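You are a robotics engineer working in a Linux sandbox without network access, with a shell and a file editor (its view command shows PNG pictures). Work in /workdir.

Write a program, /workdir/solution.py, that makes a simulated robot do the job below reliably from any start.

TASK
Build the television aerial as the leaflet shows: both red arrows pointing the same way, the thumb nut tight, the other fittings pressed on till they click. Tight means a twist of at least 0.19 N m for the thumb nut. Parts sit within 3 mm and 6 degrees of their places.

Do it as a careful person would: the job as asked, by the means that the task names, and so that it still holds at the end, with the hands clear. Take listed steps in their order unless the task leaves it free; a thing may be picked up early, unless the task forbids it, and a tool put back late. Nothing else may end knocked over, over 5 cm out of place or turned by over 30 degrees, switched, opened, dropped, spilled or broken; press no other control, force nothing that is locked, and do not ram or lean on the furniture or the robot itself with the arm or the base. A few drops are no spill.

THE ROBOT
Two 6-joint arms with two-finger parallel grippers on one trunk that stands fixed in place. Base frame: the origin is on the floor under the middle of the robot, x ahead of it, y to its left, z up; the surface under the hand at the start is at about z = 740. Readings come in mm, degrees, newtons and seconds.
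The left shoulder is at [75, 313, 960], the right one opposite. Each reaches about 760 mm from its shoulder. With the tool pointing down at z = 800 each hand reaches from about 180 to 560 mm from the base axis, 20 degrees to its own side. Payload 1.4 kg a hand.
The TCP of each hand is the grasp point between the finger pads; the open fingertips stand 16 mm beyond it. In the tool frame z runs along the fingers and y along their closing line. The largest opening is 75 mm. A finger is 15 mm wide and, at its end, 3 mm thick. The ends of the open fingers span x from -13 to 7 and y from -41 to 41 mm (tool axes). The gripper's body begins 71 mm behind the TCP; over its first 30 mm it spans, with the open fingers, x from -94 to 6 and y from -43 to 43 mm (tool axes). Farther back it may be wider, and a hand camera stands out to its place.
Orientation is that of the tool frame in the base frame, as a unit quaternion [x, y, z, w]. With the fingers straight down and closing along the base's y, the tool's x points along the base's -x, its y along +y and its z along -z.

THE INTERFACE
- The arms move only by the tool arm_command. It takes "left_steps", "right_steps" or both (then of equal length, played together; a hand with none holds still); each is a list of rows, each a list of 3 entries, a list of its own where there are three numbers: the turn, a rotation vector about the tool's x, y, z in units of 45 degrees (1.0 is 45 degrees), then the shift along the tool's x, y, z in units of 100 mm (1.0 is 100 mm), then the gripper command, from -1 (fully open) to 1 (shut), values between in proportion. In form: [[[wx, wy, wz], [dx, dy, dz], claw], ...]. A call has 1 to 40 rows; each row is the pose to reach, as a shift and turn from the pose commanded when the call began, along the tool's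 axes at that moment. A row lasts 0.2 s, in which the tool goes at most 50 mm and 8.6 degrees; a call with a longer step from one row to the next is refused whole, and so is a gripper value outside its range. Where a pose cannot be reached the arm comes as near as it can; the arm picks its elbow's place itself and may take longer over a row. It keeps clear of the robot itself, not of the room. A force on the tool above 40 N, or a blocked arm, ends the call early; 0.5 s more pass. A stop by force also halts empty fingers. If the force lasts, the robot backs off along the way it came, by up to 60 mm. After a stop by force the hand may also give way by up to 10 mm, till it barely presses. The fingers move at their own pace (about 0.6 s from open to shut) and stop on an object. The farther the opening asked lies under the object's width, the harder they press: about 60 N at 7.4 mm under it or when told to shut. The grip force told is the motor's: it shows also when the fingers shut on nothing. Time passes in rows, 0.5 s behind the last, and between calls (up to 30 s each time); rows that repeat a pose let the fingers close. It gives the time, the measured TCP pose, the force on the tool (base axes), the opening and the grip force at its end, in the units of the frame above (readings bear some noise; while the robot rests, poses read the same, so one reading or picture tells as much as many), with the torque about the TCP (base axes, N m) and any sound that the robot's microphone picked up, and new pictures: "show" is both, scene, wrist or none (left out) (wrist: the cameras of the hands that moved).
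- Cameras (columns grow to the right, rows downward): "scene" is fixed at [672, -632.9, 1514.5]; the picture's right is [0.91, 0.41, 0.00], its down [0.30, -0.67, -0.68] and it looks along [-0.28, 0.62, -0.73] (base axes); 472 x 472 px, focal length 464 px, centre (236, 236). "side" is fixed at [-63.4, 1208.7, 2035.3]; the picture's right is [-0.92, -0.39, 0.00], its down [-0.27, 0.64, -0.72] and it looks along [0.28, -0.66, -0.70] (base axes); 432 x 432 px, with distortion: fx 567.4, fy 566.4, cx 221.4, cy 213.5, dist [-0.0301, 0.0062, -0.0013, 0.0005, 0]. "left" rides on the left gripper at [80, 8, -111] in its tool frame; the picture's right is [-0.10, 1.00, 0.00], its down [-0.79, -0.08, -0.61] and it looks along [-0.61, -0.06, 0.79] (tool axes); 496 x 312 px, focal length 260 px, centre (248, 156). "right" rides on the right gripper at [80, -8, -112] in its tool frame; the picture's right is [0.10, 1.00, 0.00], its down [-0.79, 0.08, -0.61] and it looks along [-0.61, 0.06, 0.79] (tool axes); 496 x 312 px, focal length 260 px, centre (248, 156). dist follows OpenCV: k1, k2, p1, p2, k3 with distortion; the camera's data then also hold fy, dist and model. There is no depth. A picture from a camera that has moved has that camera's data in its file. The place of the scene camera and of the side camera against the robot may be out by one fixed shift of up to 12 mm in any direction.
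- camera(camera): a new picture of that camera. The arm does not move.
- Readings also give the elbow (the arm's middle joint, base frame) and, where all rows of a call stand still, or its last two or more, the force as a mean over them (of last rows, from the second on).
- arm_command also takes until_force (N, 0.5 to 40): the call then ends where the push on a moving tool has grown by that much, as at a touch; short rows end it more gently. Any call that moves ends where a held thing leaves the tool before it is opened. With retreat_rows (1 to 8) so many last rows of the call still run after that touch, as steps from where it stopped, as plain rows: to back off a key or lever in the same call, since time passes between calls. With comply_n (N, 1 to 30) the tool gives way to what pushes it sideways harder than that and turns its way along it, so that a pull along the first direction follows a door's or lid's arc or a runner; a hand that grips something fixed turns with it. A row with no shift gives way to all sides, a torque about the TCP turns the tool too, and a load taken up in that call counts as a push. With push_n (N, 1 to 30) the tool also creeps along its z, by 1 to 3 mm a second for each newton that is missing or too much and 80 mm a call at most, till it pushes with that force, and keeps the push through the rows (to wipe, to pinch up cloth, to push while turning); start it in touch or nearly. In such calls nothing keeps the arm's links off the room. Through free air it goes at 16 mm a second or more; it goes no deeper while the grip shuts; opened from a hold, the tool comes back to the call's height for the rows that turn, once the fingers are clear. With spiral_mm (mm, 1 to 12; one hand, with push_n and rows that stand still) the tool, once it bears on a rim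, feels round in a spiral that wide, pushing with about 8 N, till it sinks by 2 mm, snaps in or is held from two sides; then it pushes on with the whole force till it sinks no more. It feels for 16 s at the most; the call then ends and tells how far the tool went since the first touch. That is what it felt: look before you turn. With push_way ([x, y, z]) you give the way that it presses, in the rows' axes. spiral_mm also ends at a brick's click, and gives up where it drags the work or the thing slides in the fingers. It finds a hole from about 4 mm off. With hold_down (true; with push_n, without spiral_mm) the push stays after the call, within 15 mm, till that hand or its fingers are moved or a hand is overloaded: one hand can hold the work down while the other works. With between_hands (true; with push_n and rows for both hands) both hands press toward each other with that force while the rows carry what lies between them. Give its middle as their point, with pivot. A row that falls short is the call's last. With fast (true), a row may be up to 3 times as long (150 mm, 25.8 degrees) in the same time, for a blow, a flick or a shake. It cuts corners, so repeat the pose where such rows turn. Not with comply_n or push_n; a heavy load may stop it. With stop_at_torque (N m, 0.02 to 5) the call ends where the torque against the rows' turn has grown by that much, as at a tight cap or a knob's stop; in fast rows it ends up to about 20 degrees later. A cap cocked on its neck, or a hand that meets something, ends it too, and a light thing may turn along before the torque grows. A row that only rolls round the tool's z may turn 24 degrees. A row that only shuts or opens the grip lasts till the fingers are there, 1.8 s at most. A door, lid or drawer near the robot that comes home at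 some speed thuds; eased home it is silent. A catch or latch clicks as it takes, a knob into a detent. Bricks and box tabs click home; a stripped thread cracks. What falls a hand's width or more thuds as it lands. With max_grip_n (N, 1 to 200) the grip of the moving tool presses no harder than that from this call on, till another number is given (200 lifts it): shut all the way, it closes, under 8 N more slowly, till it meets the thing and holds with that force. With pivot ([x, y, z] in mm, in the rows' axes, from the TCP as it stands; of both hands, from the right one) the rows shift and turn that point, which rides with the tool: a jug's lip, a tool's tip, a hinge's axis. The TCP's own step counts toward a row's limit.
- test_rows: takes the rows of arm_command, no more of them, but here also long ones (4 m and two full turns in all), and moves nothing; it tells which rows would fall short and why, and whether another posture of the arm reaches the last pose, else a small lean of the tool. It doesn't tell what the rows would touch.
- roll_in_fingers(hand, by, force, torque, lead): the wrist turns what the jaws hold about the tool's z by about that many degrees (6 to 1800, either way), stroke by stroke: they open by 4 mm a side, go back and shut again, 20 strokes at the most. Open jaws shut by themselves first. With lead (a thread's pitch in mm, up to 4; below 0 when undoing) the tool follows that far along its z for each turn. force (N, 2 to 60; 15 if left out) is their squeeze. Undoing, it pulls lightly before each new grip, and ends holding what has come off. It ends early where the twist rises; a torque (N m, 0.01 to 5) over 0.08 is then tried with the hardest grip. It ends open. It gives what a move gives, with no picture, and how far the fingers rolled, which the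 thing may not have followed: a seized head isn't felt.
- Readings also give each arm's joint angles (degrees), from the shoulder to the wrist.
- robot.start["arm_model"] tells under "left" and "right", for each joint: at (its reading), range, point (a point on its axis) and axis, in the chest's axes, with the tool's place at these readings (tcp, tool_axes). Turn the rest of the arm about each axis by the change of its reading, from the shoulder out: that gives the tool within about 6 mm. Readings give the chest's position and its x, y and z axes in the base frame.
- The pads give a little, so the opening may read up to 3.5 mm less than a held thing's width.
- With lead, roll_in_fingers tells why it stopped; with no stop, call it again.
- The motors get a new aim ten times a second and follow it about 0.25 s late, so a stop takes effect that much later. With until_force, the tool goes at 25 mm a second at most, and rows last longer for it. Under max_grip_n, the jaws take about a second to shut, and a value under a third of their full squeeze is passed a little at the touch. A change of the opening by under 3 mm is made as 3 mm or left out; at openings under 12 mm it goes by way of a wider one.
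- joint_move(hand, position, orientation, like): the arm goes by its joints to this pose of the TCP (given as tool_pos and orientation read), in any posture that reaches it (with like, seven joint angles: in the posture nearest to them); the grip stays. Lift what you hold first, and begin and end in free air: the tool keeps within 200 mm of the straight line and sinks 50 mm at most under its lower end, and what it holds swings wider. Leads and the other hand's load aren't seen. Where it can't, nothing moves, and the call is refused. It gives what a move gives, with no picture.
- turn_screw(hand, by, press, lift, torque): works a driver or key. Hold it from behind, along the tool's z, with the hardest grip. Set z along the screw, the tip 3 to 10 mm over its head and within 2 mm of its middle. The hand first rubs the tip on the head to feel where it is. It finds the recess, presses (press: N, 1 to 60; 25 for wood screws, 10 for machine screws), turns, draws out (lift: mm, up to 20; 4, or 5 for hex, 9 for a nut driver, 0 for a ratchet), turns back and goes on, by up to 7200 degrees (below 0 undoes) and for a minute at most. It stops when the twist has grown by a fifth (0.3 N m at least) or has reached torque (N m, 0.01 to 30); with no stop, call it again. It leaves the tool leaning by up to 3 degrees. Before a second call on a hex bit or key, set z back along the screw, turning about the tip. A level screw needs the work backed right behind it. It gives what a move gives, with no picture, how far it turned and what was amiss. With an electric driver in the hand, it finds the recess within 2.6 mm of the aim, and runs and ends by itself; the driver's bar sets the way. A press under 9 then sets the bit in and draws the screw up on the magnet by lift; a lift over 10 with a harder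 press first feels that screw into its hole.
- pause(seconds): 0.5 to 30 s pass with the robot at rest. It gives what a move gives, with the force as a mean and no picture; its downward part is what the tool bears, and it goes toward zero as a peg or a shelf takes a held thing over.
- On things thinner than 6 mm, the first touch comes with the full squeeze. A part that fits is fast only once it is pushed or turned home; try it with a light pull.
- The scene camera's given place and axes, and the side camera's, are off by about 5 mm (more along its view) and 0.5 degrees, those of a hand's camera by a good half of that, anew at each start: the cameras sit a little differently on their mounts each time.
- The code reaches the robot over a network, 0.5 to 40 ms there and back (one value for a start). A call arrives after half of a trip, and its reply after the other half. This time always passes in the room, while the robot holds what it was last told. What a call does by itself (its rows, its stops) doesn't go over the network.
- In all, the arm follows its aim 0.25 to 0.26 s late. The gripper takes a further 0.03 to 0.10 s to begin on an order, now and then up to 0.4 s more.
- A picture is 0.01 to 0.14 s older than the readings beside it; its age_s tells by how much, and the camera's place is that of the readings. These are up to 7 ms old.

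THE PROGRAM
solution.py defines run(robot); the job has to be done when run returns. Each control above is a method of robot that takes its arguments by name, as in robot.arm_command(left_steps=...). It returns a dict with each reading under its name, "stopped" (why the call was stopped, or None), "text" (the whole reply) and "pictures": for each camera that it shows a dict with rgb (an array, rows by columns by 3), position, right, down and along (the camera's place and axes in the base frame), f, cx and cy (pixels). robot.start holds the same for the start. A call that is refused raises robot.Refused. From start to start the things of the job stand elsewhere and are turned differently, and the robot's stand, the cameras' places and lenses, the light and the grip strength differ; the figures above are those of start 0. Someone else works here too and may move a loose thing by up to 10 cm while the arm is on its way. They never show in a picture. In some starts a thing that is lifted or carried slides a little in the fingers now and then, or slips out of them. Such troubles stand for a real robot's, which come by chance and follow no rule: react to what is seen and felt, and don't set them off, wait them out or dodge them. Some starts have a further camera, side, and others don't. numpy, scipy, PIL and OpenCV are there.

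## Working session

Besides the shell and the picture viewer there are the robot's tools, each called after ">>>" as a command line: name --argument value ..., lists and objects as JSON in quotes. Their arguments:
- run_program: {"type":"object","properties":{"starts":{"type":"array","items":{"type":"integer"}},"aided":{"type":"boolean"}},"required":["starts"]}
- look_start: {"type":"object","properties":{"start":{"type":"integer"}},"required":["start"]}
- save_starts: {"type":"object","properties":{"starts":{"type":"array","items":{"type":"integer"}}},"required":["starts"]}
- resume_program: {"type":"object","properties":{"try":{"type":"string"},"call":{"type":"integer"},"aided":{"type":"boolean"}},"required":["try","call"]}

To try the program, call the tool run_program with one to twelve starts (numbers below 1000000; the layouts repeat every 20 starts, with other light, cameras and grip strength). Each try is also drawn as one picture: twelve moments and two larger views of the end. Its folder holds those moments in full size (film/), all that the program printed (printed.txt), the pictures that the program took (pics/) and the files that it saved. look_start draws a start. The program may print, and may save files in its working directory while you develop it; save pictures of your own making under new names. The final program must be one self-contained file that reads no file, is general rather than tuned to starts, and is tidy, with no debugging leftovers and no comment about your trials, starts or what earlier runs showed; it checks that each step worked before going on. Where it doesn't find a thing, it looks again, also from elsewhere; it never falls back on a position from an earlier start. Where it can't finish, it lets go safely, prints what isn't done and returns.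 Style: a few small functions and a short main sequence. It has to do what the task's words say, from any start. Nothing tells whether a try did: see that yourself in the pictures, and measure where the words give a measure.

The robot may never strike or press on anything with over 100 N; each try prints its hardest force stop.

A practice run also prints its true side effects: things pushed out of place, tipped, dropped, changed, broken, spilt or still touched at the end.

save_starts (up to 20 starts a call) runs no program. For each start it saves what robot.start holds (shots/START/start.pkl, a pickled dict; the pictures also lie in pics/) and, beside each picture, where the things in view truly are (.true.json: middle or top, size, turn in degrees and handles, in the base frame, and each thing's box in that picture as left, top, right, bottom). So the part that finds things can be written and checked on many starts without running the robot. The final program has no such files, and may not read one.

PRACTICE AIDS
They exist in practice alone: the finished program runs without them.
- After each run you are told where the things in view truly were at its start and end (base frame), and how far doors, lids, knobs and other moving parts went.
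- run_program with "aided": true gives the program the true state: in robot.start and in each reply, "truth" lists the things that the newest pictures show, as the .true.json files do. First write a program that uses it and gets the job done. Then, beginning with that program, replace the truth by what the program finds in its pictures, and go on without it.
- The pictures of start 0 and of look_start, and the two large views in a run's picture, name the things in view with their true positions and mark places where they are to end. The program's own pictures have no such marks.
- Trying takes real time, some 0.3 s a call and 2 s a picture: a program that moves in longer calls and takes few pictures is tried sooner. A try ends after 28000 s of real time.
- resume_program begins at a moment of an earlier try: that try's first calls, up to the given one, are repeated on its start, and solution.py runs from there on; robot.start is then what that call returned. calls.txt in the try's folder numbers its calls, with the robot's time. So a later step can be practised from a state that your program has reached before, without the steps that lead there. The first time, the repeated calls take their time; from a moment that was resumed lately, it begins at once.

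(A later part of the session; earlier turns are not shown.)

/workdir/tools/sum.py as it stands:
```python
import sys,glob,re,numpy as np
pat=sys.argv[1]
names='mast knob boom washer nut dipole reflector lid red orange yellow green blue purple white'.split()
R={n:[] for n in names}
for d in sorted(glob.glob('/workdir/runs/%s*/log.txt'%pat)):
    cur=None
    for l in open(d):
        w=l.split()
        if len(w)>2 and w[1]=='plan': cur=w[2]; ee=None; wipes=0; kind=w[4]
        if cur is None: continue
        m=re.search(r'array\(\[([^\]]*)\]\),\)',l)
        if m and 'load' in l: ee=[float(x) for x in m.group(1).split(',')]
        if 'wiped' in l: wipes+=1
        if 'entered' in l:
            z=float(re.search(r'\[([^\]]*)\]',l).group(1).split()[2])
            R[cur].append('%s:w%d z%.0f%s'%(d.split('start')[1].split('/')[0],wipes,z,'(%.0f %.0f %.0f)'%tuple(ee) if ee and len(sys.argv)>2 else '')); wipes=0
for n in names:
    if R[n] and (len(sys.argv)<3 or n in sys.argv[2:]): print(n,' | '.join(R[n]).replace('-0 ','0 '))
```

```bash
cd /workdir && cat src/84_foot.py src/86_nut.py src/89_job.py src/90_main.py
```

```text
# ---------------------------------------------------------------- bringing the foot within reach

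LIFT = 10.0
TRAIL = (9, 9, 2.5)
HOPELESS = 1e4
FOOT_OUTLINE = np.array([between(shift(a), shift(b), t)[:3, 3] * size for size in (1, .7, .35)
                         for a, b in zip(rect(204, 124, 0, r=32), np.roll(rect(204, 124, 0, r=32), -1, 0))
                         for t in np.arange(0, 1, 9 / max(norm(b - a), 9))])


def standing(places):
    """Poses on the table from rows of x, y and turn."""
    x, y, yaw = np.moveaxis(places, -1, 0)
    c, s, o = np.cos(np.radians(yaw)), np.sin(np.radians(yaw)), 0 * x
    return np.moveaxis(np.array([[c, -s, o, x], [s, c, o, y], [o, o, o + 1, o + TABLE], [o, o, o, o + 1]]), (0, 1), (-2, -1))


def foot_room(floor, places):
    poses = standing(places)
    return floor.room(FOOT_OUTLINE @ np.swapaxes(poses[..., :3, :3], -1, -2) + poses[..., None, :3, 3]).min(-1)


def foot_price(world, places):
    """How ill some places of the foot suit the arms in the steps that are to come."""
    total = 0
    for part in world.parts.values():
        if part.seat is None or part.fitted:
            continue
        ways = [way for way in part.ways if way[0][2, 2] < -.7 and way[1] == part.ways[0][1]]
        holds = part.turns[:, None] @ np.array([way[0] for way in ways])
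        seats = (standing(places) @ part.place())[:, None, None] @ holds
        options = []
        for arm in world.arms:
            leave, take = strain(arm, seats, part.force > 0), LEG + 20
            if part.pose is not None and part.pose[2, 2] > .7:
                take = np.minimum(strain(arm, part.pose @ holds).min(0), take)
            elif (part.name in ROD_LENGTHS) == (arm.hand == 'left'):
                take = 0
            if part.name == 'nut':
                take = take + 250 / ((leave < np.inf).sum(1) + 1e-3)
            options.append((leave.min(1) + take + [way[2] for way in ways]).min(1))
        total += np.minimum(np.min(options, 0), 400)
    return total


def foot_path(floor, start, goal):
    """Places along which the foot can be slid: straight to a spot with room, round, and straight on."""
    paths = []
    for x, y, turns in itertools.product(np.arange(-20, 201, 20), np.arange(-120, 121, 20), (0, -1)):
        swing = (goal[2] - start[2]) % 360 + 360 * turns
        via, end = goal[:2] + (x, y), start[2] + swing
        corners = np.array([start, [*via, start[2]], [*via, end], [*goal[:2], end]])
        paths.append(np.concatenate([np.linspace(a, b, 16) for a, b in zip(corners, corners[1:])]))
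        if not x and not y:
            paths.append(np.linspace(start, corners[-1], 48))
    paths = np.array(paths)
    room = np.array([foot_room(floor, path) for path in paths])
    need = np.minimum(22, np.minimum(room[:, :1] + np.arange(48), room[:, -1:] + np.arange(48)[::-1]) - 3)
    steps = np.diff(paths, axis=1)
    price = (norm(steps).sum(1) + (np.abs(steps[..., 2]) * paths[:, 1:, 0]).sum(1) / 150
             + 40 * np.maximum(0, need - room).max(1))
    path = paths[price.argmin()]
    along = np.r_[0, np.cumsum(norm(np.diff(path, axis=0) * (1, 1, 2)))]
    return np.transpose([np.interp(np.linspace(0, along[-1], int(along[-1] / 8) + 2), along, column) for column in path.T])


def plan_slide(world, path):
    """The arm and the grip on the mast that take the foot farthest along a path, and how far that is."""
    foot, mast = world.parts['foot'], world.parts['mast']
    ways = [(M @ grip, width, price) for grip, width, price in mast.ways for M in mast.turns if grip[2, 2] < -.4]
    G = (standing(path) @ mast.pose)[:, None] @ np.array([way[0] for way in ways])
    options = []
    for arm in world.arms:
        prices, jumps = strain(arm, G), np.abs(np.diff(arm.solve(G), axis=0)).max(-1) > 30
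        prices[1:][jumps] = np.inf
        prices = np.maximum.accumulate(prices) + [way[2] for way in ways] - 5 * np.arange(len(path))[:, None]
        prices[-1] -= 40
        options += [(prices[:, k].min(), arm, k, prices[:, k].argmin()) for k in range(len(ways))]
    best = (np.inf, None)
    for price, arm, k, end in sorted(options, key=lambda option: option[0]):
        if price >= best[0] or not end:
            continue
        if separation(apply(ways[k][0], hand_bodies(ways[k][1], 7)[REST_OF_HAND]), as_boxes(mast.shape.boxes)) < 1:
            continue
        boxes = world.obstacles(arm, world.group(foot))
        extra, opening = fitting(world, arm, G[0, k], ways[k][1], world.obstacles(arm, [mast]), 0)
        if opening:
            for n in [*range(3, end, 3), end]:
                if fitting(world, arm, G[n, k], ways[k][1], boxes, 0)[0] > 20:
                    price, end = price + 5 * (end - n + 3) + 40, n - 3
                    break
        if opening and end > 0 and price + extra < best[0]:
            best = (price + extra, (arm, *ways[k][:2], opening, end))
    return best[1]


def slide_foot(world, path, arm, grip, width, opening):
    """Slides the foot along a path by the mast, with most of its weight on the hand."""
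    foot, mast = world.parts['foot'], world.parts['mast']
    grasp(world, arm, mast, grip, width, opening)
    hold, centre = inv(foot.pose) @ arm.tool, apply(inv(arm.tool), world.middle(mast))
    arm.bear(LIFT * Z, centre, rows=5)
    ahead = path + unit(np.gradient(path, axis=0)) * TRAIL
    poses = standing(np.r_[ahead, ahead[-1:], ahead[-1:]]) @ inv(standing(path[0])) @ foot.pose
    arm.follow(arm.solve(poses @ hold), free=False, push=LIFT * Z, point=centre)
    arm.bear(-2 * Z, centre, rows=5)
    arm.relax()
    pose = arm.tool @ inv(hold)
    pose = shift(*pose[:2, 3], foot.pose[2, 3]) @ turn(Z, yaw_of(pose) - yaw_of(foot.pose)) @ frame(foot.pose[:3, :3])
    world.put(foot, pose, spread(5, 5, .7, .3, .3, 3))
    arm.open(opening)
    arm.line(arm.tool @ shift(0, 0, -BACK_OFF), 8, free=False, show=True)
    see(world, arm, foot, mast)


def rehearse(world, place, enough):
    """The price of all the moves that are to come, with the foot at a place."""
    before, total = world.snapshot(), 0
    world.parts['foot'].pose = standing(place)
    for part in map(world.parts.get, ORDER):
        if not part.fitted and part.pose is not None and total < enough:
            total += min(plan(world, part)[1], HOPELESS)
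        part.pose, part.holder = part.seat, part.base
    world.go_back(before)
    return total


def choose_place(world, floor, here):
    """The place for the foot from which the rest of the job is easiest; it may be the present one."""
    places = np.array(list(itertools.product(np.arange(290, 540, 10), np.arange(-80, 170, 15), np.arange(42, 139, 12))), float)
    places = np.r_[[here], places[foot_room(floor, places) > 14]]
    extras = np.r_[-40, 4 * np.maximum(0, 24 - foot_room(floor, places[1:]))]
    prices, best, chosen = foot_price(world, places) + extras, np.inf, here
    for count in range(16):
        k = prices.argmin()
        if prices[k] == np.inf or count >= 4 and best < HOPELESS:
            break
        total = rehearse(world, places[k], best - extras[k]) + extras[k] + foot_price(world, places[k:k + 1])[0] / 2
        if total < best:
            best, chosen = total, places[k]
        prices[1:][norm((places[1:] - places[k]) * (1, 1, 2)) < 45] = prices[k] = np.inf
    return chosen


def bring_foot(world, foot):
    """Moves the foot near, and turns it so that each end of the boom comes to the arm that has its parts."""
    boom = world.parts['boom']
    boxes = world.boxes([part for part in world.known() if foot not in part.lineage()])
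    floor = Floor(world, np.r_[boxes, apply(boom.pose, [cuboid((-40, -24, 0), (40, 24, 9))])], (45, 0))
    goal = None
    for _ in range(4):
        here = np.array([*foot.pose[:2, 3], yaw_of(foot.pose)])
        goal = choose_place(world, floor, here) if goal is None else goal
        path = foot_path(floor, here, goal)
        way = None if np.less(apart(standing(here), standing(goal)), (18, 7)).all() else plan_slide(world, path)
        if way is None:
            break
        slide_foot(world, path[:way[-1] + 1], *way[:-1])
    return True


# ---------------------------------------------------------------- the thumb nut

PITCH = 1.0
TWIST = .26
PROOF = .2
STEP = 8


def stroke(world, arm, nut, ways):
    """The widest turn, clockwise from above, that a hand has room for on the nut.
    Gives its merit, the way to hold the nut, and the turns of the nut along it."""
    seat, boxes, yaws = world.where(nut.base) @ nut.seat, world.obstacles(arm, [nut]), np.arange(360, -360, -STEP)
    turned, best = seat @ np.array([turn(Z, yaw) for yaw in yaws]), (0, None, None)
    for grip, width, _ in ways:
        Q, over = arm.solve(turned @ grip), arm.solve(shift(nut.depth * Z) @ turned @ grip @ shift(-BACK_OFF * Z))
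        good = (arm.leeway(Q) > 6) & (arm.leeway(over) > 4) & (np.abs(np.diff(Q, axis=0, prepend=Q[:1])).max(1) < 30)
        good[good] = [world.room(arm, q, hand_bodies(width, 12)[REST_OF_HAND], boxes) > 6 for q in Q[good]]
        run = 0
        for k, ok in enumerate(good):
            run = (run + 1) * ok
            merit = (run - 1) * (1 - abs(grip[0, 2]) * .8)
            if merit > best[0]:
                best = (merit, (grip, width), yaws[k + 1 - run:k + 1])
    return best


def twist(world, arm, grip, yaws, level, **options):
    """Turns the hand round the mast's screw, with the nut's grip at a height."""
    nut = world.parts['nut']
    axis = world.where(nut.base) @ nut.seat @ shift(level * Z)
    arm.follow(arm.solve(np.array([axis @ turn(Z, yaw) @ grip for yaw in [*yaws, yaws[-1]]])), **options)


def turning(start, end):
    return np.linspace(start, end, int(abs(end - start) / (STEP + .1)) + 2)[1:]


def start_nut(world, nut, leg):
    """Sets the held nut on the screw and turns it till the thread has taken it."""
    arm = leg.arm
    yaws = stroke(world, arm, nut, [(leg.grip, leg.width, 0)])[2]
    if yaws is None:
        yaws = yaw_of(inv(world.where(nut.base)) @ leg.target) + np.array([STEP, 0, -STEP])
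    yaws = yaws[max(0, len(yaws) // 2 - 5):][:11]
    arrive(world, nut, nut.seat @ turn(Z, yaws[0]))
    for k in range(6):
        rim = nut.seat @ shift(apply(turn(Z, 90 * k), 1.5 * X) * (k > 1) + nut.depth * Z) @ turn(Z, yaws[0])
        if k:
            hover(world, nut, rim @ shift(3 * Z))
        carry_to(world, nut, rim @ shift(-6 * Z), 1.2, free=False)
        twist(world, arm, inv(nut.pose), yaws, nut.depth - 6, free=False)
        arm.relax()
        world.jostle(.2, .2)
        if holds_fast(nut):
            break
        twist(world, arm, inv(nut.pose), yaws[::-1], nut.depth + 6)
    else:
        raise Trouble("the thread doesn't take the nut")
    let_go(world, arm, leg.openings[1], nut.seat @ shift(0, 0, nut.depth - 1.2), spread(.4, .4, 1, .7, .7, 1), nut.base)
    if not confirm(world, nut):
        raise Astray(nut)


def turn_nut(world, arm, grip, yaws):
    """Makes one stroke with the nut, in ever smaller steps as it comes down and bears.
    Tells whether it is tight, and where the hand stands."""
    nut = world.parts['nut']
    level, yaw, felt, proof = height(world, nut), yaws[0], 0, 0
    while yaw > yaws[-1] and proof < PROOF:
        last, yaw = yaw, max(yaws[-1], yaw - (4 if felt > TWIST / 2 else max(14, (level - 1) * 360 / PITCH)))
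        level -= (last - yaw) / 360 * PITCH
        twist(world, arm, grip, turning(last, yaw), level - 1.5, free=False)
        felt = arm.torque[2]
        proof += max(0, felt - TWIST)
    arm.relax()
    nut.pose = nut.seat @ shift(0, 0, max(0, level))
    world.loosen(nut, spread(.1, .1, .2, 0, 0, 0))
    world.jostle(.3, 4 if felt > TWIST else .2)
    return proof >= PROOF, yaw


def tighten(world, nut):
    """Runs the nut down stroke by stroke till it is tight."""
    (merit, way, yaws), arm = max(((stroke(world, arm, nut, nut.ways[:5]), arm) for arm in world.arms), key=lambda s: s[0][0])
    if merit < 2:
        raise Trouble('no hand has room to turn the nut')
    grip, opening = way[0], way[1] + 12
    grasp(world, arm, nut, turn(Z, yaws[0] - yaw_of(nut.pose)) @ grip, way[1], opening)
    for _ in range(int(2 * nut.depth / PITCH * 360 / np.ptp(yaws))):
        tight, yaw = turn_nut(world, arm, grip, yaws)
        arm.open(opening)
        if tight:
            arm.line(arm.tool @ shift(-BACK_OFF * Z), 8, free=False, show=True)
            if not confirm(world, nut) or height(world, nut) > 2:
                raise Trouble("the nut has stuck before it was down")
            return
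        twist(world, arm, grip, turning(yaw, yaws[0]), height(world, nut), show=True)
        see(world, arm, *nut.lineage()[::-1])
        arm.line(world.where(nut.base) @ nut.seat @ shift(0, 0, height(world, nut)) @ turn(Z, yaws[0]) @ grip, 3)
        arm.open(0)
    raise Trouble("the nut doesn't get tight")


# ---------------------------------------------------------------- the job

def move(world, part):
    """Makes one move with a part: to its seat, or to a place from where it can be taken better.
    Tells whether the part is fitted."""
    seated = part.holder is part.base
    if seated and part.name == 'nut':
        tighten(world, part)
        return True
    if part.holder is None:
        locate(world, part)
    leg = plan(world, part)[0]
    if leg is None:
        raise Trouble('no way was found to move the %s' % part.name)
    part.leg = leg
    if leg.arm.load is None:
        leg.arm.clicked = False
        pick_up(world, part, leg, not seated)
    if leg.settled is not None:
        set_down(world, part, leg)
    elif part.name == 'nut':
        start_nut(world, part, leg)
    else:
        fit_on(world, part, leg, seated)
        return True
    return False


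def withdraw(world):
    """Takes the hands a little away from whatever they are near."""
    for arm in world.arms:
        if world.room(arm, arm.q, world.hand(arm), world.obstacles(arm, now=True)) < 10:
            if not arm.load:
                arm.open(max(arm.width + 8, 30))
            arm.line(shift(30 * Z) @ arm.tool if arm.load else arm.tool @ shift(-30 * Z), 6, free=False)


def put_aside(world, part):
    """Sets a held part down wherever there is room."""
    leg = Planner(world, part, [world.where(part)] * 2 + waystations(world, part), aside=True).solve()[0]
    if leg is None:
        raise Trouble('there is no place to put the %s down' % part.name)
    set_down(world, part, leg)


def recover(world, part, trouble):
    """Gets ready to go on after a mishap."""
    if part.leg:
        part.failures.append(part.leg.taking)
    lost, held = getattr(trouble, 'part', None), any(arm.load for arm in world.arms)
    if lost is part and part.holder and not held:
        world.forget(part)
    withdraw(world)
    if lost not in (None, part) or part.base is None:
        world.jostle(0, 0)
        if lost and lost.holder:
            world.loosen(lost, spread(.7, .7, .7, 1, 1, 3))
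        locate(world, world.parts['foot'])
    elif held:
        put_aside(world, part)


def persist(world, part, action):
    """Repeats an action on a part till it tells that it is done, and tries again where something goes wrong."""
    trouble = None
    for _ in range(12):
        try:
            if trouble:
                recover(world, part, trouble)
            trouble = None
            if action(world, part):
                part.fitted = True
                return
        except Trouble as mishap:
            print('Trying again:', mishap)
            trouble = mishap
    raise Trouble('the %s could not be put in place' % part.name)


def stand_clear(world):
    """Puts down what is still held and takes both hands away."""
    for arm in world.arms:
        try:
            withdraw(world)
            if arm.load:
                put_aside(world, arm.load)
            go(world, arm, rest(arm.hand))
        except Trouble as trouble:
            print('While standing clear:', trouble)


def run(robot):
    world = World(robot)
    try:
        survey(world)
        for name in ORDER:
            persist(world, world.parts[name], move)
            if name == 'mast':
                persist(world, world.parts['foot'], bring_foot)
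        print('The aerial is built.')
    except (Trouble, robot.Refused) as trouble:
        print('Stopped: %s. Not done: %s.' % (trouble, ', '.join(name for name in ORDER if not world.parts[name].fitted)))
    stand_clear(world)
```

```bash
cd /workdir && cat src/75_find.py src/77_search.py; cat exp/dbg.py exp/r1.py exp/common.py
```

```text
# ---------------------------------------------------------------- finding things

CELL = 4.0
FOUND = .52


def grid(low, high):
    return np.stack(np.meshgrid(*(np.arange(a, b, CELL) for a, b in zip(low[:2], high[:2])), [0], indexing='ij'), -1)[:, :, 0]


def overhead(views, images, points):
    """The pictures, or maps made of them, read off at a grid of points."""
    total = weight = 0
    for view, image in zip(views, images):
        Q = apply(inv(view.camera), points)
        uv = view.pixels(Q).astype('f4')
        w = (cv2.remap(view.free, uv, None, cv2.INTER_NEAREST) * (300 / norm(Q)) ** 3)[..., None]
        total, weight = total + w * cv2.remap(image, uv, None, cv2.INTER_LINEAR).reshape(*uv.shape[:2], -1), weight + w
    return (total / (weight + .03)).astype('f4')


def footprint(half, yaw):
    """A filter that weighs the inside of a turned rectangle against a band round it."""
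    band = 8 + .4 * min(min(half), 30)
    span = np.arange(-np.ceil((norm(half) + band + 4) / CELL), np.ceil((norm(half) + band + 4) / CELL) + 1) * CELL
    points = np.stack(np.meshgrid(span, span, indexing='ij'), -1) @ turn(Z, yaw)[:2, :2]
    beyond = (np.abs(points) - half).max(-1)
    inside, outside = np.clip(-beyond / CELL, 0, 1), (beyond > 4) & (beyond < 4 + band)
    return inside / inside.sum() - .8 * outside / outside.sum()


def yaws_of(part, rest, fine):
    """The turns about the upright that make a resting part look different, in steps of `fine` mm at its ends."""
    upright = abs(rest[2, 2]) > .9
    period = 360 / len(part.turns) if upright else 360
    count = period / np.degrees(fine / norm(apply(rest, part.shape.boxes)[..., :2]).max())
    return np.linspace(0, period, 1 if period < 20 else int(np.clip(count, period / 20, period / 3)), endpoint=False)


def patches(world, part, views, area, rests):
    """Places in an area where the pictures have a part's colour and size, the likeliest first.
    Gives each with the resting poses that suit it."""
    size = norm(part.body - part.middle)[0]
    points = grid(area[0] - size - 20, area[1] + size + 20)
    points[..., 2] = world.ground(points)
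    for view in views:
        view.free = world.recall(view).uncovered()
    colours = [likeness(cv2.GaussianBlur(view.image, (0, 0), .8) / view.arm.white, part.colours) for view in views]
    pale = part.colours[0][2] > 1.5
    busy = overhead(views, [view.corners() for view in views], points + 6 * Z)[..., 0] if pale else None
    poses, scores = [], []
    for rest in rests:
        corners = apply(rest, part.body)
        low, high = corners.min(0), corners.max(0)
        levels = np.linspace(low[2], high[2], 2 * int((high - low)[2] / 30) + 3)[1::2]
        solid = np.min([overhead(views, colours, points + z * Z) for z in levels], 0)[..., 0]
        for yaw in yaws_of(part, rest, 14):
            score = cv2.filter2D(solid, -1, footprint(high[:2], yaw), borderType=cv2.BORDER_CONSTANT)
            poses.append((rest, yaw))
            scores.append((score + .12 * solid) * busy if pale else score)
    scores = np.array(scores) * ((points[..., :2] > area[0]) & (points[..., :2] < area[1])).all(-1)
    best = scores.max(0)
    peaks = np.argwhere((best == cv2.dilate(best, np.ones((9, 9)))) & (best > .3 * best.max()))
    for i, j in sorted(peaks, key=lambda k: -best[tuple(k)])[:8 if size < 60 else 2]:
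        near = scores[:, max(i - 1, 0):i + 2, max(j - 1, 0):j + 2].max((1, 2))
        yield points[i, j], [pose for pose, score in zip(poses, near) if score > .85 * best[i, j] or size < 60]


def seeing(views, part, pose):
    """The views that show a part in some pose, the best first."""
    def merit(view):
        return len(view.outline(part.shape, inv(view.camera) @ pose)[0])
    merits = [merit(view) for view in views]
    return [views[k] for k in np.argsort(merits)[::-1] if merits[k] > max(12, .5 * max(merits))]


def laid(world, part, view, C, rest):
    """A pose that was seen by a camera, moved along the line of sight till the part rests."""
    pose = view.camera @ C
    middle, eye = apply(pose, part.middle), view.camera[:3, 3]
    height = world.ground(middle) + apply(rest, part.middle)[2]
    middle = eye + (middle - eye) * (height - eye[2]) / (middle[2] - eye[2])
    return shift(*middle[:2], world.ground(middle)) @ turn(Z, yaw_of(pose @ inv(rest))) @ rest


def guesses(world, part, view, place, poses):
    """The resting poses near a place whose outlines match a picture best."""
    back, radius = inv(view.camera), 14 * view.f / norm(place - view.camera[:3, 3])
    reach = norm(part.shape.boxes - part.middle).max()

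    def tried(rest, yaw):
        return (*view.slide(part.shape, back @ shift(place) @ turn(Z, yaw) @ rest, radius), rest, yaw)

    found = []
    for rest in part.rests:
        coarse = sorted((tried(r, yaw) for r, yaw in poses if r is rest), key=lambda t: -t[0])
        for first in [t for k, t in enumerate(coarse[:4]) if all(abs((t[3] - u[3] + 180) % 360 - 180) > 45 for u in coarse[:k])]:
            steps = np.degrees(np.array([-7, -3.5, 3.5, 7]) / reach) * (len(coarse) > 1 or reach > 60)
            found.append(max([first] + [tried(rest, first[3] + step) for step in steps if step], key=lambda t: t[0]))
    return [(score, laid(world, part, view, C, rest)) for score, C, rest, _ in found]


def doubt(part, pose, level, height, tilt, yaw):
    """The covariance of a part's pose from deviations of its middle and of its turn, in the room's axes."""
    return spread(level, level, height, tilt, tilt, yaw, about=shift(part.middle) @ frame(pose[:3, :3].T))


def hue_match(world, part, views):
    """How far the pictures have the part's colour where it is thought to be, and red where its arrow is."""
    inner = part.middle + .5 * (part.body - part.middle)
    shares = []
    for points, colours in ((inner, part.colours), ([part.arrow] if part.arrow else [], [PAINT['red']])):
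        seen = []
        for view in views if len(points) else ():
            C = inv(world.refresh(view).camera) @ world.where(part)
            ok = view.in_sight(part.shape if points is not inner else Shape(), C, np.array(points), part.shape)
            seen += list(likeness(view.colours(view.pixels(apply(C, points))[None])[0] / view.arm.white, colours)[ok])
        shares.append(min(1, np.mean(seen) / .4) if seen else .7 if len(points) else 1)
    return .6 + .4 * min(shares)


class Fit:
    """A part fitted to pictures from a first pose, with the state of the world that follows from it."""

    def __init__(self, world, part, views, pose, sigmas):
        before = world.snapshot()
        world.put(part, pose, doubt(part, pose, *sigmas))
        quality, n = np.array([world.track(view, part, .4) for view in views]).T
        self.quality = quality @ n / (n.sum() + 1e-6) * hue_match(world, part, views)
        self.odds = sum(world.right_way_round(view, part) for view in views)
        self.merit = (self.quality - .35) * n.sum() ** .4 * (1 + .05 * pose[2, 2] - .01 * sigmas[2]) * 1.2 ** min(0, self.odds)
        self.views, self.sigmas, self.pose, self.after = views, sigmas, part.pose, world.snapshot()
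        world.go_back(before)


def leaning(part, pose):
    """Poses like a flat one in which a part is propped up on one side."""
    middle = apply(pose, part.middle)
    level = [axis for axis in pose[:3, :3].T if abs(axis[2]) < .5]
    for axis, angle in itertools.product(level, (-22, 22)):
        M = turn(axis, angle) @ shift(-middle) @ pose
        lowest = apply(M, part.shape.boxes)[..., 2].min()
        if -lowest < middle[2] - apply(pose, part.body)[:, 2].min() + 8:
            yield shift(middle + 1.5 * Z) @ M


def flat(part, pose):
    """Whether a pose is within a few degrees of one in which a part rests."""
    return np.abs((pose @ part.turns)[:, 2, :3]).max() > .986


def twins(part, pose):
    """Poses in which a part looks much the same, but for its arrow or its hole."""
    axes = [Z] if part.arrow else [Y] if part.tip or part.name == 'lid' else []
    return [part.flipped(pose, axis) for axis in axes]


def find(world, part, views, area, rests=None, level=4, first=(), least=FOUND):
    """Searches an area, given by two corners, for a part in some pictures, trying the poses `first` too.
    Books the best fit and gives it, if it is good."""
    def ranked(more):
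        return sorted(fits + more, key=lambda fit: -fit.merit * (fit.quality > least))

    world.forget(part)
    found, fits = [], []
    for place, poses in patches(world, part, views, np.array(area), rests or part.rests):
        for view in seeing(views, part, shift(place) @ turn(Z, poses[0][1]) @ poses[0][0])[:1]:
            found += guesses(world, part, view, place, poses)
    found.sort(key=lambda f: -f[0])
    for pose in [*first] + [pose for score, pose in found[:8] if score > .55 * found[0][0]]:
        shown = views if len(views) < 4 else seeing(views, part, pose)[:3]
        if shown:
            fits = ranked([Fit(world, part, shown, pose, (level, .25, .3, 3))])
    if not fits:
        return None
    if part.tip and fits[0].quality < .85:
        propped = [Fit(world, part, fit.views, pose, (level, 3, 10, 6)) for fit in fits[:3] for pose in leaning(part, fit.pose)]
        fits = ranked([fit for fit in propped if not flat(part, fit.pose)])
    best = fits[0]
    fits = ranked([Fit(world, part, best.views, pose, best.sigmas) for pose in twins(part, best.pose)])
    best = fits[0]
    rivals = [fit.merit for fit in fits if min(apart(best.pose @ M, fit.pose)[1] for M in part.turns) > 45]
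    best.lead = best.merit / max(rivals + [.01])
    if best.quality < least:
        return None
    world.go_back(best.after)
    return best


# ---------------------------------------------------------------- looking round

SURVEY = ((250, 450, -18), (250, 280, -18), (255, 100, -18), (390, 100, 0), (410, 280, 0), (410, 450, 0))
BOARDS = {'fittings board': -1, 'rod board': 1}


def extent(world, parts, margin=0):
    corners = world.boxes(parts).reshape(-1, 3)[:, :2]
    return np.array([corners.min(0) - margin, corners.max(0) + margin])


def overview(world):
    """Pictures of the whole table from above."""
    views = []
    for arm in world.arms:
        world.find_mount(world.picture(arm))
    for arm in world.arms:
        for x, y, pitch in SURVEY:
            travel(world, arm, pointing((x, y * SIDE[arm.hand], 950), 0, pitch), show=True)
            views.append(world.picture(arm))
            world.find_mount(views[-1])
        arm.white = np.median([view.white() for view in views if view.arm is arm], 0)
    return views


def find_boards(world, views):
    """Finds the two boards, which also tell how the arms are out of true."""
    for name, side in BOARDS.items():
        board, own = world.parts[name], [view for view in views if SIDE[view.arm.hand] == side]
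        area = np.sort([(250, 100 * side), (650, 560 * side)], 0)
        if not any(find(world, board, some, area, level=15) for some in [own] + [[view] for view in own]):
            raise Trouble('the %s was not found' % name)
        for view in own:
            world.track(view, board)


def mark_out(world):
    """Notes the part of the table that is sure to be there, and fences off the leaflet behind it."""
    right, left = (extent(world, [world.parts[name]]) for name in BOARDS)
    world.area = extent(world, [world.parts[name] for name in BOARDS])
    far = world.area[1, 0]
    world.fence = np.array([cuboid((far + back, right[1, 1] - 35, TABLE), (1100, left[0, 1] + 30, TABLE + top))
                            for back, top in ((35, 45), (55, 100), (80, 170), (110, 400))]
                           + [cuboid((far + 170, -900, TABLE), (1100, 900, 1100))])


def survey(world):
    """Gets a first idea of where everything is."""
    views = overview(world)
    find_boards(world, views)
    mark_out(world)
    fittings, rods, foot = (world.parts[name] for name in (*BOARDS, 'foot'))
    if not find(world, foot, views, ((200, -250), (700, 300)), level=20):
        locate(world, foot)
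    for view in views:
        for part in (fittings, rods, foot):
            world.track(view, part)
    for part in world.parts.values():
        if part.seat is not None:
            area = (extent(world, [fittings, rods], 30) if part.name == 'boom' else
                    extent(world, [rods], 100) if part.name in ROD_LENGTHS else extent(world, [fittings], 60))
            part.last = np.r_[area.mean(0), BOARD]
            find(world, part, views, area, None if part.tip else part.rests[:1], least=.45,
                 first=[] if part.home is None else [fittings.pose @ part.home])
    for name in ('reflector', 'mast', 'dipole', 'boom'):
        if world.parts[name].pose is None:
            locate(world, world.parts[name])


def examine(world, part):
    """Looks closely at a part where it is thought to be, from several sides if it isn't plain how it lies."""
    place, size = world.middle(part), norm(part.body - part.middle)[0]
    views, ways, pose, fit = [], [], part.pose, None
    while len(views) < 3:
        end_on = bool(part.cues and views and abs(pose[2, 2]) < .9)
        view = look_at(world, place, 160 + .8 * size, ways, [views[0].arm] if views else None, pose[:3, 2] * end_on, 25)
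        if view is None:
            break
        views.append(view)
        fit = find(world, part, views, (place[:2] - 25, place[:2] + 25), first=[pose], least=.48)
        if fit:
            pose = fit.pose
            plain = pose[2, 2] > .995 or len(views) > 1 and (fit.odds > 1 or not part.cues)
            if fit.quality > .6 and fit.lead > 1.1 and plain:
                break
        elif len(views) > 1:
            break
    if not fit:
        world.forget(part)
    return bool(fit)


def locate(world, part):
    """Makes sure of where a part is. If it isn't where it was, looks round, farther and farther."""
    part.sought = True
    if part.pose is not None and examine(world, part):
        return
    last = np.array([430, 0, TABLE]) if part.last is None else part.last
    spots = np.array([last[:2] + (i * 130, j * 130) for i in range(-4, 5) for j in range(-9, 10)])
    spots = spots[(spots[:, 0] > 150) & (spots[:, 0] < 720) & (np.abs(spots[:, 1]) < 640)]
    ways = []
    for spot in sorted([last[:2], *spots], key=lambda spot: norm(spot - last[:2])):
        view = look_at(world, np.r_[spot, BOARD], 270, ways if norm(spot - last[:2]) < 1 else [], room=38)
        if view and find(world, part, [view], (spot - 135, spot + 135), least=.45) and examine(world, part):
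            return
    raise Trouble('the %s was not found' % part.name)
import time,traceback
W=[None]
def now(): return max(a.reply['t'] for a in W[0].arms)
D=np.array([1,1,1,57.3,57.3,57.3])
OUT=[]
import resource,signal
def _alarm(*a): raise TimeoutError('wall clock')
if not globals().get('LOUD'):
    try: resource.setrlimit(resource.RLIMIT_DATA,(1300<<20,1300<<20)); signal.signal(signal.SIGALRM,_alarm); signal.alarm(2700)
    except Exception as e: print('no guard',e)
T0=time.time()
def say(*a):
    if time.time()-T0>2700: raise TimeoutError('wall clock')
    OUT.append(' '.join(map(str,('%6.1f'%now(),*a))))
    if not globals().get('LOUD'): open('log.txt','a').write(OUT[-1]+'\n')
    if globals().get('LOUD'): print(OUT[-1],flush=True)
TAPE=[]
class Recorder:
    def __init__(s,robot): s.robot=robot; s.start=robot.start; s.Refused=robot.Refused; s.note('start',{},robot.start)
    def note(s,name,k,r):
        c=dict(r); c['pictures']={n:{**p,'rgb':cv2.imencode('.png',p['rgb'])[1]} for n,p in (r.get('pictures') or {}).items() if n in SIDE}
        TAPE.append((name,k,c)); return r
    def __getattr__(s,name): return lambda **k:s.note(name,k,getattr(s.robot,name)(**k))
def dump():
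    if globals().get('LOUD'): return
    print('rss %d MB cpu %d s wall %d s'%(resource.getrusage(0).ru_maxrss>>10,time.process_time(),time.time()-T0))
    pickle.dump(TAPE,open('tape.pkl','wb')); open('log.txt','w').write('\n'.join(OUT)+'\n')
    pickle.dump(LOG,open('log.pkl','wb'))
TH={}
_take=Arm.take
def _tk(self,reply):
    TH.update(truths(reply)); r=_take(self,reply)
    x=[l for l in reply['text'].split('\n') if l.startswith('heard')]
    if W[0] and (reply.get('stopped') or x or 'out of reach' in reply['text']): say('   !',self.hand,reply.get('stopped'),x,'out of reach' in reply['text'],self.force,self.width)
    return r
Arm.take=_tk
def centre(w,p):
    B=p.shape.boxes.reshape(-1,3); return apply(w.where(p),(B.min(0)+B.max(0))/2)
def tru(n):
    t=TH.get(n); return t and 'T(%d %d %d y%d t%d z%d)'%(*t['centre'],t['yaw'],t['tilt'],t['foot_top_z'][0])
def est(w,p):
    if p not in w.known(): return p.name+':none'
    M=w.where(p); return '%s(%d %d %d y%d t%d)'%(p.name,*np.rint(centre(w,p)),round(yaw_of(M)),round(np.degrees(np.arccos(np.clip(M[2,2],-1,1)))))
def wrap(name,after=None,before=None):
    f=globals()[name]
    def g(*a,**k):
        if before: before(*a,**k)
        t=time.process_time(); r=f(*a,**k); g.cpu=time.process_time()-t
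        if after: after(r,*a,**k)
        return r
    globals()[name]=g
QS=[]
_track=World.track
def _tr(self,view,part,*a,**k):
    r=_track(self,view,part,*a,**k); QS.append((part.name[:4],r[0])); return r
World.track=_tr
_pic=World.picture
def _pc(self,arm):
    v=_pic(self,arm); QS.clear(); keep(v,'',poses={p.name:self.where(p) for p in self.known()},white=arm.white); LOG[-1]['rgb']=cv2.imencode('.png',v.rgb)[1]; return v
World.picture=_pc
def stamp():
    w=W[0]
    if LOG and w:
        a=w.arms[LOG[-1]['hand']=='right']; LOG[-1].update(after={p.name:w.where(p) for p in w.known()},cam2=a.tool@a.mount,mount=a.mount)
_c2=Arm.call
def _call2(self,*a,**k):
    if LOG and 'after' not in LOG[-1]: stamp()
    return _c2(self,*a,**k)
Arm.call=_call2
def qs(): return '#%d '%(len(LOG)-1)+' '.join('%s%.2f'%q for q in dict(QS).items() if q[1] and q[0] not in('fitt','rod '))
def seat_of(world,part):
    now=world.where(part); seat=min(world.where(part.base)@part.seat@part.turns,key=lambda M:apart(M,now)[1])
    return seat@turn(Z,yaw_of(inv(seat)@now)) if len(part.turns)>2 else seat
def err(w,p): return gap(seat_of(w,p),w.where(p))*D
wrap('survey',lambda r,w:say('survey',*[est(w,p) for p in w.parts.values()]))
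wrap('examine',lambda r,w,p:say('examine',r,est(w,p),tru(p.name),'#%d'%(len(LOG)-1),FIT[0] and 'q%.2f lead%.2f odds%.1f n%d'%(FIT[0].quality,min(FIT[0].lead,9),FIT[0].odds,len(FIT[0].views))) or FIT.__setitem__(0,None))
FIT=[None]; wrap('find',lambda r,*a,**k:FIT.__setitem__(0,r))
REH=[0]
def _plan(R,w,p):
    r=R[0]
    if not REH[0] and r: say('plan',p.name,r.arm.hand,'final' if r.settled is None else ('stage',r.target[:3,3].round(),round(r.settled[2,2],1)),r.width,r.openings,r.arm.solve(w.where(p)@r.grip).round(),r.arm.solve(r.target@r.grip).round(),'cpu%.1f'%plan.cpu)
wrap('plan',_plan)
wrap('choose_place',lambda r,*a:(REH.__setitem__(0,0),say('place',a[-1],r,'cpu%.0f'%choose_place.cpu)),lambda *a:REH.__setitem__(0,1))
wrap('recover',None,lambda w,p,t:say('TROUBLE',t,est(w,p),tru(p.name)))
wrap('holds_fast',lambda r,p:say('  fast',r,err(W[0],p),tru(p.name)))
wrap('twist',lambda r,w,a,g,y,l,**o:o.get('free',1) or say('  twist',round(y[0]),round(y[-1]),round(l,1),a.torque,a.force,tru('nut')))
wrap('confirm',lambda r,w,p:say('  confirm',r,qs(),err(w,p)))
wrap('see',lambda r,w,a,*p,**k:p and not a.load and say('  see',qs()))
wrap('see_load',lambda r,w,a,*p:say('  load',qs(),gap(a.grip0,a.load.pose)*D,a.width))
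wrap('take_hold',lambda r,w,a,p,g:(setattr(a,'grip0',p.pose),say('  hold',a.width,a.force,gap(inv(g),p.pose)*D)))
def rel(w,p):
    B=w.parts['boom'] if p.base.name in('boom','dipole') else w.parts['foot']; b=B.name
    if p.name not in TH or b not in TH: return ''
    return 'estErr',(centre(w,p)-centre(w,B)-np.subtract(TH[p.name]['centre'],TH[b]['centre'])).round(1)
_sl=see_load
def see_load(w,a,*o):
    _sl(w,a,*o)
    if o: OUT[-1]+=' '+str(rel(w,a.load)[1:])
wrap('hover',lambda r,w,p,g:say('  above',miss(w,p,g)*D,(p.holder.target-p.holder.q)))
wrap('wipe',lambda r,w,p,*x:say('  wiped',err(w,p),p.holder.force))
_touch=World.touch
def _tc(w,p,e):
    a=err(w,p); _touch(w,p,e); say('  rim',a[:3],'->',err(w,p)[:3],p.holder.force)
World.touch=_tc
if globals().get('LOUD'):
    _fo=Arm.follow; Arm.follow=lambda *a,**k:_fo(*a,**k) or True
wrap('enter',lambda r,w,p,*a:say('  entered',err(w,p),p.holder.force))
wrap('press_home',lambda r,p,m:say('  pressed',r,err(W[0],p)))
wrap('fit_on',lambda r,w,p,*l:say('SITS',est(w,p),tru(p.name),err(w,p)))
wrap('slide_foot',lambda r,w,path,a,g,*x:say('slid',a.hand,path[0],path[-1],'slant%d'%np.degrees(np.arccos(-g[2,2])),est(w,w.parts['foot']),tru('foot')))
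def save(w,tag=''):
    S=dict(P=w.P,area=w.area,fence=w.fence,tag=tag,TH=TH,arms=[{k:v for k,v in vars(a).items() if k not in('robot','reply','view','load')} for a in w.arms],
           parts={n:(p.pose,p.last,getattr(p.holder,'name',None),p.fitted) for n,p in w.parts.items()})
    say('SAVED',tag,'call',len(TAPE)-1)
    if not globals().get('LOUD'): pickle.dump(S,open('state_%.1f.pkl'%now(),'wb'))
def load_state(w,f):
    S=pickle.load(open(f,'rb')); w.P,w.area,w.fence=S['P'],S['area'],S['fence']; TH.update(S['TH'])
    for a,d in zip(w.arms,S['arms']): vars(a).update(d)
    for n,(pose,last,h,*f) in S['parts'].items(): p=w.parts[n]; p.pose,p.last,p.holder,p.fitted=pose,last,h and w.parts[h],f[0] if f else bool(h)
    return S['tag']
def restore(robot):
    w=W[0]=World(robot if globals().get('LOUD') else Recorder(robot)); fs=sorted(glob.glob('/workdir/runs/*/state_%.1f.pkl'%robot.start['t']))
    fs=[f for f in fs if pickle.load(open(f,'rb')).get('key')==robot.start['left_tool_pos']+robot.start['right_tool_pos'] or abs(np.subtract(pickle.load(open(f,'rb'))['arms'][1]['read'],w.arms[1].read)).max()<.3]
    return w,(load_state(w,fs[-1]) if fs else None)
def run(robot):
    try:
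        w,tag=restore(robot); K=w.parts
        steps=[('survey',lambda:survey(w))]+[(n,lambda n=n:persist(w,K[n],move)) for n in ORDER]; steps.insert(2,('foot',lambda:persist(w,K['foot'],bring_foot)))
        names=[s[0] for s in steps]
        for n,f in steps[names.index(tag)+1 if tag else 0:names.index(LAST)+1]: f(); save(w,n)
        if 'after' in globals(): after(w)
        stand_clear(w)
    except Exception as e: globals()['T0']+=100; say(''.join(l for l in traceback.format_exc().splitlines(True) if '^^' not in l)); print(repr(e))
    finally: dump()
LAST='white'

import pickle
NAMES={'aerial foot':'foot','aerial boom':'boom','aerial mast':'mast','dipole lid':'lid','gain knob':'knob','loop dipole':'dipole','reflector grid':'reflector','thick washer':'washer','thumb nut':'nut'}
def truths(reply):
    out={}
    for t in reply.get('truth') or []:
        n=NAMES.get(t['name'])
        if 'director' in t['name']: n={v:k for k,v in ROD_LENGTHS.items()}[int(round(t['size'][1]))]
        if n: out[n]=t
    return out
def truth_pose(n,t):
    M=shift(*t['centre'][:2],t['foot_top_z'][0])@turn(Z,t['yaw'])
    if n=='boom': M=M@shift(-3,0,0)
    return M
LOG=[]
def keep(view,tag,**k):
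    a=view.arm
    LOG.append(dict(rgb=view.rgb,f=view.f,cx=view.centre[0]+.5,cy=view.centre[1]+.5,hand=a.hand,read=a.read.copy(),q=a.q.copy(),mount=a.mount.copy(),camera=view.camera.copy(),width=a.width,tag=tag,truth=truths(a.reply),t=a.reply['t'],**k))
def dump(): pickle.dump(LOG,open('log.pkl','wb'))
np.set_printoptions(precision=2,suppress=True,linewidth=170)
def aided_start(robot,views=6):
    w=World(robot); th=truths(robot.start)
    for a in w.arms:
        v=w.picture(a); print('mount',w.find_mount(v))
    for n,t in th.items(): w.put(w.parts[n],truth_pose(n,t),spread(.4,.4,.2,.05,.05,.4) if n=='foot' else spread(1.5,1.5,.3,.3,.3,1))
    foot=w.parts['foot']
    for a in w.arms:
        travel(w,a,rest(a.hand))
    for a in w.arms:
        dirs=[]
        for k in range(views):
            v=look_at(w,a,foot.pose[:3,3]+[0,0,30],260 if k<2 else 200,dirs,room=35 if k<2 else 20)
            if k<3: w.find_mount(v)
            q=w.track(v,foot); keep(v,'foot',quality=q)
        print(a.hand,q,a.errors[1],a.origin)
        travel(w,a,rest(a.hand))
    return w,th
CALLS=[]
_call=Arm.call
def _logged(self,rows,show=None,**o):
    r=_call(self,rows,show,**o); h=self.hand
    CALLS.append(dict(hand=h,cmd=inverse(h,self.command),read=self.read.copy(),F=np.array(r[h+'_ft_force']),T=np.array(r[h+'_torque']),t=r['t'],n=len(rows),o=o,stopped=r['stopped'],way=self.way.copy(),width=self.width,joints=r.get(h+'_joint angles'),text=[l for l in r['text'].split('\n') if not l.startswith(('t:','left_','right_','chest','truth'))]))
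    return r
Arm.call=_logged
def dump(): pickle.dump(LOG,open('log.pkl','wb')); pickle.dump(CALLS,open('calls.pkl','wb'))
import glob
def save(w,tag='',**more):
    t=max(a.reply['t'] for a in w.arms)
    ref=lambda v:('@arm',v.hand) if isinstance(v,Arm) else ('@part',v.name) if isinstance(v,Part) else v
    S=dict(P=w.P,more=more,tag=tag,arms=[{k:ref(v) for k,v in vars(a).items() if k not in('robot','reply')} for a in w.arms],
           parts={n:{k:ref(v) for k,v in vars(p).items() if k not in('shape','ways','turns','middle')} for n,p in w.parts.items()},
           world={k:v for k,v in vars(w).items() if k not in('robot','arms','parts','P','views')})
    pickle.dump(S,open('state_%.1f.pkl'%t,'wb')); print('SAVED',tag,'%.1f'%t)
def restore(robot):
    fs=sorted(glob.glob('/workdir/runs/*/state_%.1f.pkl'%robot.start['t']))
    if not fs: return None
    S=pickle.load(open(fs[-1],'rb')); w=World(robot); w.P=S['P']; print('RESTORED',fs[-1],S['tag'])
    A={a.hand:a for a in w.arms}
    un=lambda v:(A if v[0]=='@arm' else w.parts)[v[1]] if isinstance(v,tuple) and len(v)==2 and isinstance(v[0],str) and v[0][:1]=='@' else v
    for a,d in zip(w.arms,S['arms']): vars(a).update({k:un(v) for k,v in d.items()})
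    for n,d in S['parts'].items(): vars(w.parts[n]).update({k:un(v) for k,v in d.items()})
    vars(w).update(S['world']); w.more=S['more']
    return w
```

```bash
cd /workdir && cat lg seg; ls runs | tail -20; python tools/sum.py 037 | cut -c1-220
```

```text
#!/bin/bash
# lg start [tail]
d=$(ls -d /workdir/runs/*_start$1 | tail -1); echo "== $d"; grep -v "^ *[0-9.]* survey" $d/log.txt | grep -v '^  File\|^    [a-z~]\|^Traceback' | tail -${2:-1000} | sed 's/  */ /g; s/\[ /[/g' | cut -c1-${3:-190}
#!/bin/bash
# seg start from-pattern to-pattern [width]
/workdir/lg $1 5000 ${4:-150} | awk -v a="$2" -v b="$3" '$0~a{f=1} f{print} f&&$0~b{exit}' | grep -v "SAVED\|^==" | sed 's/(array(\[/E[/; s/\]),)/]/; s/,//g; s/\. / /g; s/\.\]/]/g'
031_start20
031_start23
032_start23
033_start23
034_start23
035_start23
036_start20
036_start21
036_start22
036_start23
036_start24
036_start25
037_start20
037_start21
037_start22
037_start23
037_start26
037_start27
037_start28
038_start21
mast 20:w0 z1 | 21:w1 z0 | 22:w0 z-1 | 23:w0 z2 | 26:w0 z-2 | 27:w0 z1 | 28:w1 z0
knob 20:w1 z0 | 21:w0 z1 | 21:w1 z2 | 22:w0 z0 | 23:w1 z1 | 26:w1 z0 | 27:w0 z0 | 28:w1 z2
boom 20:w0 z2 | 21:w0 z1 | 22:w1 z2 | 23:w0 z1 | 26:w0 z-1 | 27:w1 z0 | 28:w0 z1
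washer 20:w0 z0 | 21:w0 z0 | 22:w0 z-1 | 23:w0 z-1 | 26:w0 z-1 | 27:w0 z0 | 28:w0 z-0
dipole 20:w1 z0 | 21:w0 z-1 | 22:w0 z-1 | 23:w0 z-1 | 26:w0 z0 | 27:w0 z-1 | 28:w0 z-1
reflector 20:w1 z1 | 21:w1 z0 | 22:w0 z0 | 23:w1 z0 | 27:w8 z-120 | 28:w0 z0
lid 20:w0 z-1 | 21:w0 z-1 | 22:w0 z0 | 23:w0 z-1 | 28:w0 z-1
red 20:w1 z0 | 21:w3 z0 | 22:w0 z-1 | 23:w0 z-2 | 28:w2 z-1
orange 20:w1 z0 | 21:w1 z0 | 22:w2 z0 | 23:w1 z0 | 28:w1 z0
yellow 20:w1 z0 | 21:w1 z0 | 22:w3 z0 | 23:w0 z-2 | 28:w2 z-0
green 20:w1 z-1 | 21:w0 z-1 | 22:w0 z-1 | 23:w0 z-2 | 28:w0 z-2
blue 20:w1 z-1 | 21:w8 z0 | 22:w0 z-2 | 23:w0 z-2 | 28:w0 z-3
purple 20:w0 z-1 | 21:w1 z0 | 22:w0 z-1 | 23:w0 z-2 | 28:w2 z-1
white 20:w0 z-1 | 21:w2 z-1 | 22:w0 z-1 | 23:w1 z1 | 28:w1 z-0
```

```bash
cd /workdir && ./seg 26 "plan reflector" "NOTHING" 200 | head -70
```

```text
 674.2 plan reflector right final 15 [31 31] [9 48 68 54 2 12] [36 15 91 67 -6 -26] cpu0.1
 678.0 see #84 refl0.65
 679.4 see #85 refl0.60
 683.1 hold 15.0 [0.6 -0.4 0.7] [1.23 0 -0.43 0 -0.41 -0 ]
 685.6 load #86 refl0.61 [1.78 0.2 -3.21 -0.03 0.32 0.05] 14.7
 690.8 load #87 foot0.69 boom0.84 refl0.57 [1.51 0.21 -3.28 -0.05 0.51 0.11] 14.7 E[-0.5 -3  5.9]
 692.4 load #88 foot0.75 boom0.87 refl0.52 [1.27 0.29 -3.21 -0 0.68 0.17] 14.7 E[-0.9 -3  6 ]
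 697.3 above [-0.38 -0.18 2.04 0.04 0.38 -0.18] [0.07 0.41 -0.04 -0 0.12 -0.14]
 712.8 wiped [-0.09 2.45 10.34 1.33 0.75 -0.35] [0.2 0.1 10.8]
 715.2 load #89 foot0.70 boom0.82 refl0.56 [1.47 0.23 -3.26 -0.05 0.51 0.23] 14.7 E[-0.7 -2.2 6.1]
 720.2 above [-1.14 0.31 1.92 0.33 0.58 -0.03] [-0.05 0.63 -0.35 0.39 -0.03 -0.09]
 728.5 wiped [-0.43 1.49 9.87 0.55 0.55 -0.31] [-2 -0.9 12.5]
 741.8 wiped [-2.19 2.52 9.52 0.39 1.32 0.02] [-0.2 -1.5 15.8]
 744.3 load #90 foot0.70 boom0.83 refl0.57 [2.38 0.21 -3.32 -0.06 -0.06 0.23] 14.7 E[0.2 -2.1 6 ]
 747.0 above [-0.06 0.35 1.59 0.1 0.16 0.05] [0.04 0.19 0.12 -0.13 0.01 0.09]
 758.7 wiped [-17.64 6.12 7.04 1.02 3.19 0.19] [0.5 1.1 16.5]
 769.0 TROUBLE something is in the way of the reflector reflector(352 -97 927 y-114 t8) T(350 -100 923 y68 t13 z861)
 777.2 TROUBLE the reflector has slipped out of the fingers reflector(424 -200 803 y179 t7) T(420 -199 800 y90 t8 z737)
 803.4 TROUBLE the right arm was stopped on its way reflector(406 -220 797 y15 t0) T(439 -229 838 y30 t33 z738)
 808.2 examine False reflector:none T(404 -190 847 y16 t15 z772) #95 None
 821.5 TROUBLE the right arm was stopped on its way reflector(419 -238 797 y16 t0) T(410 -220 857 y4 t12 z786)
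 830.4 examine False reflector:none T(398 -234 855 y106 t13 z784) #98 None
 845.0 examine False reflector:none T(427 -215 844 y60 t38 z739) #101 None
 859.2 TROUBLE the right arm was stopped on its way reflector:none T(542 -254 839 y-14 t22 z753)
 893.2 TROUBLE the right arm was stopped on its way reflector:none T(261 -157 831 y165 t31 z734)
 917.7 examine False reflector:none T(549 -277 837 y135 t32 z739) #116 None
 932.4 TROUBLE the right arm was stopped on its way reflector(406 -381 789 y121 t0) T(406 -381 825 y-165 t23 z738)
 939.9 TROUBLE the right arm was stopped on its way reflector(406 -381 789 y121 t0) T(406 -381 823 y-165 t22 z738)
 947.5 TROUBLE the right arm was stopped on its way reflector(406 -381 789 y121 t0) T(406 -381 823 y-166 t22 z738)
 955.0 TROUBLE the right arm was stopped on its way reflector(406 -381 789 y121 t0) T(406 -381 823 y-166 t22 z738)
 962.6 TROUBLE the right arm was stopped on its way reflector(406 -381 789 y121 t0) T(406 -380 822 y-166 t21 z738)
 970.1 Traceback (most recent call last):
<run_path>.Trouble: the reflector could not be put in place
```

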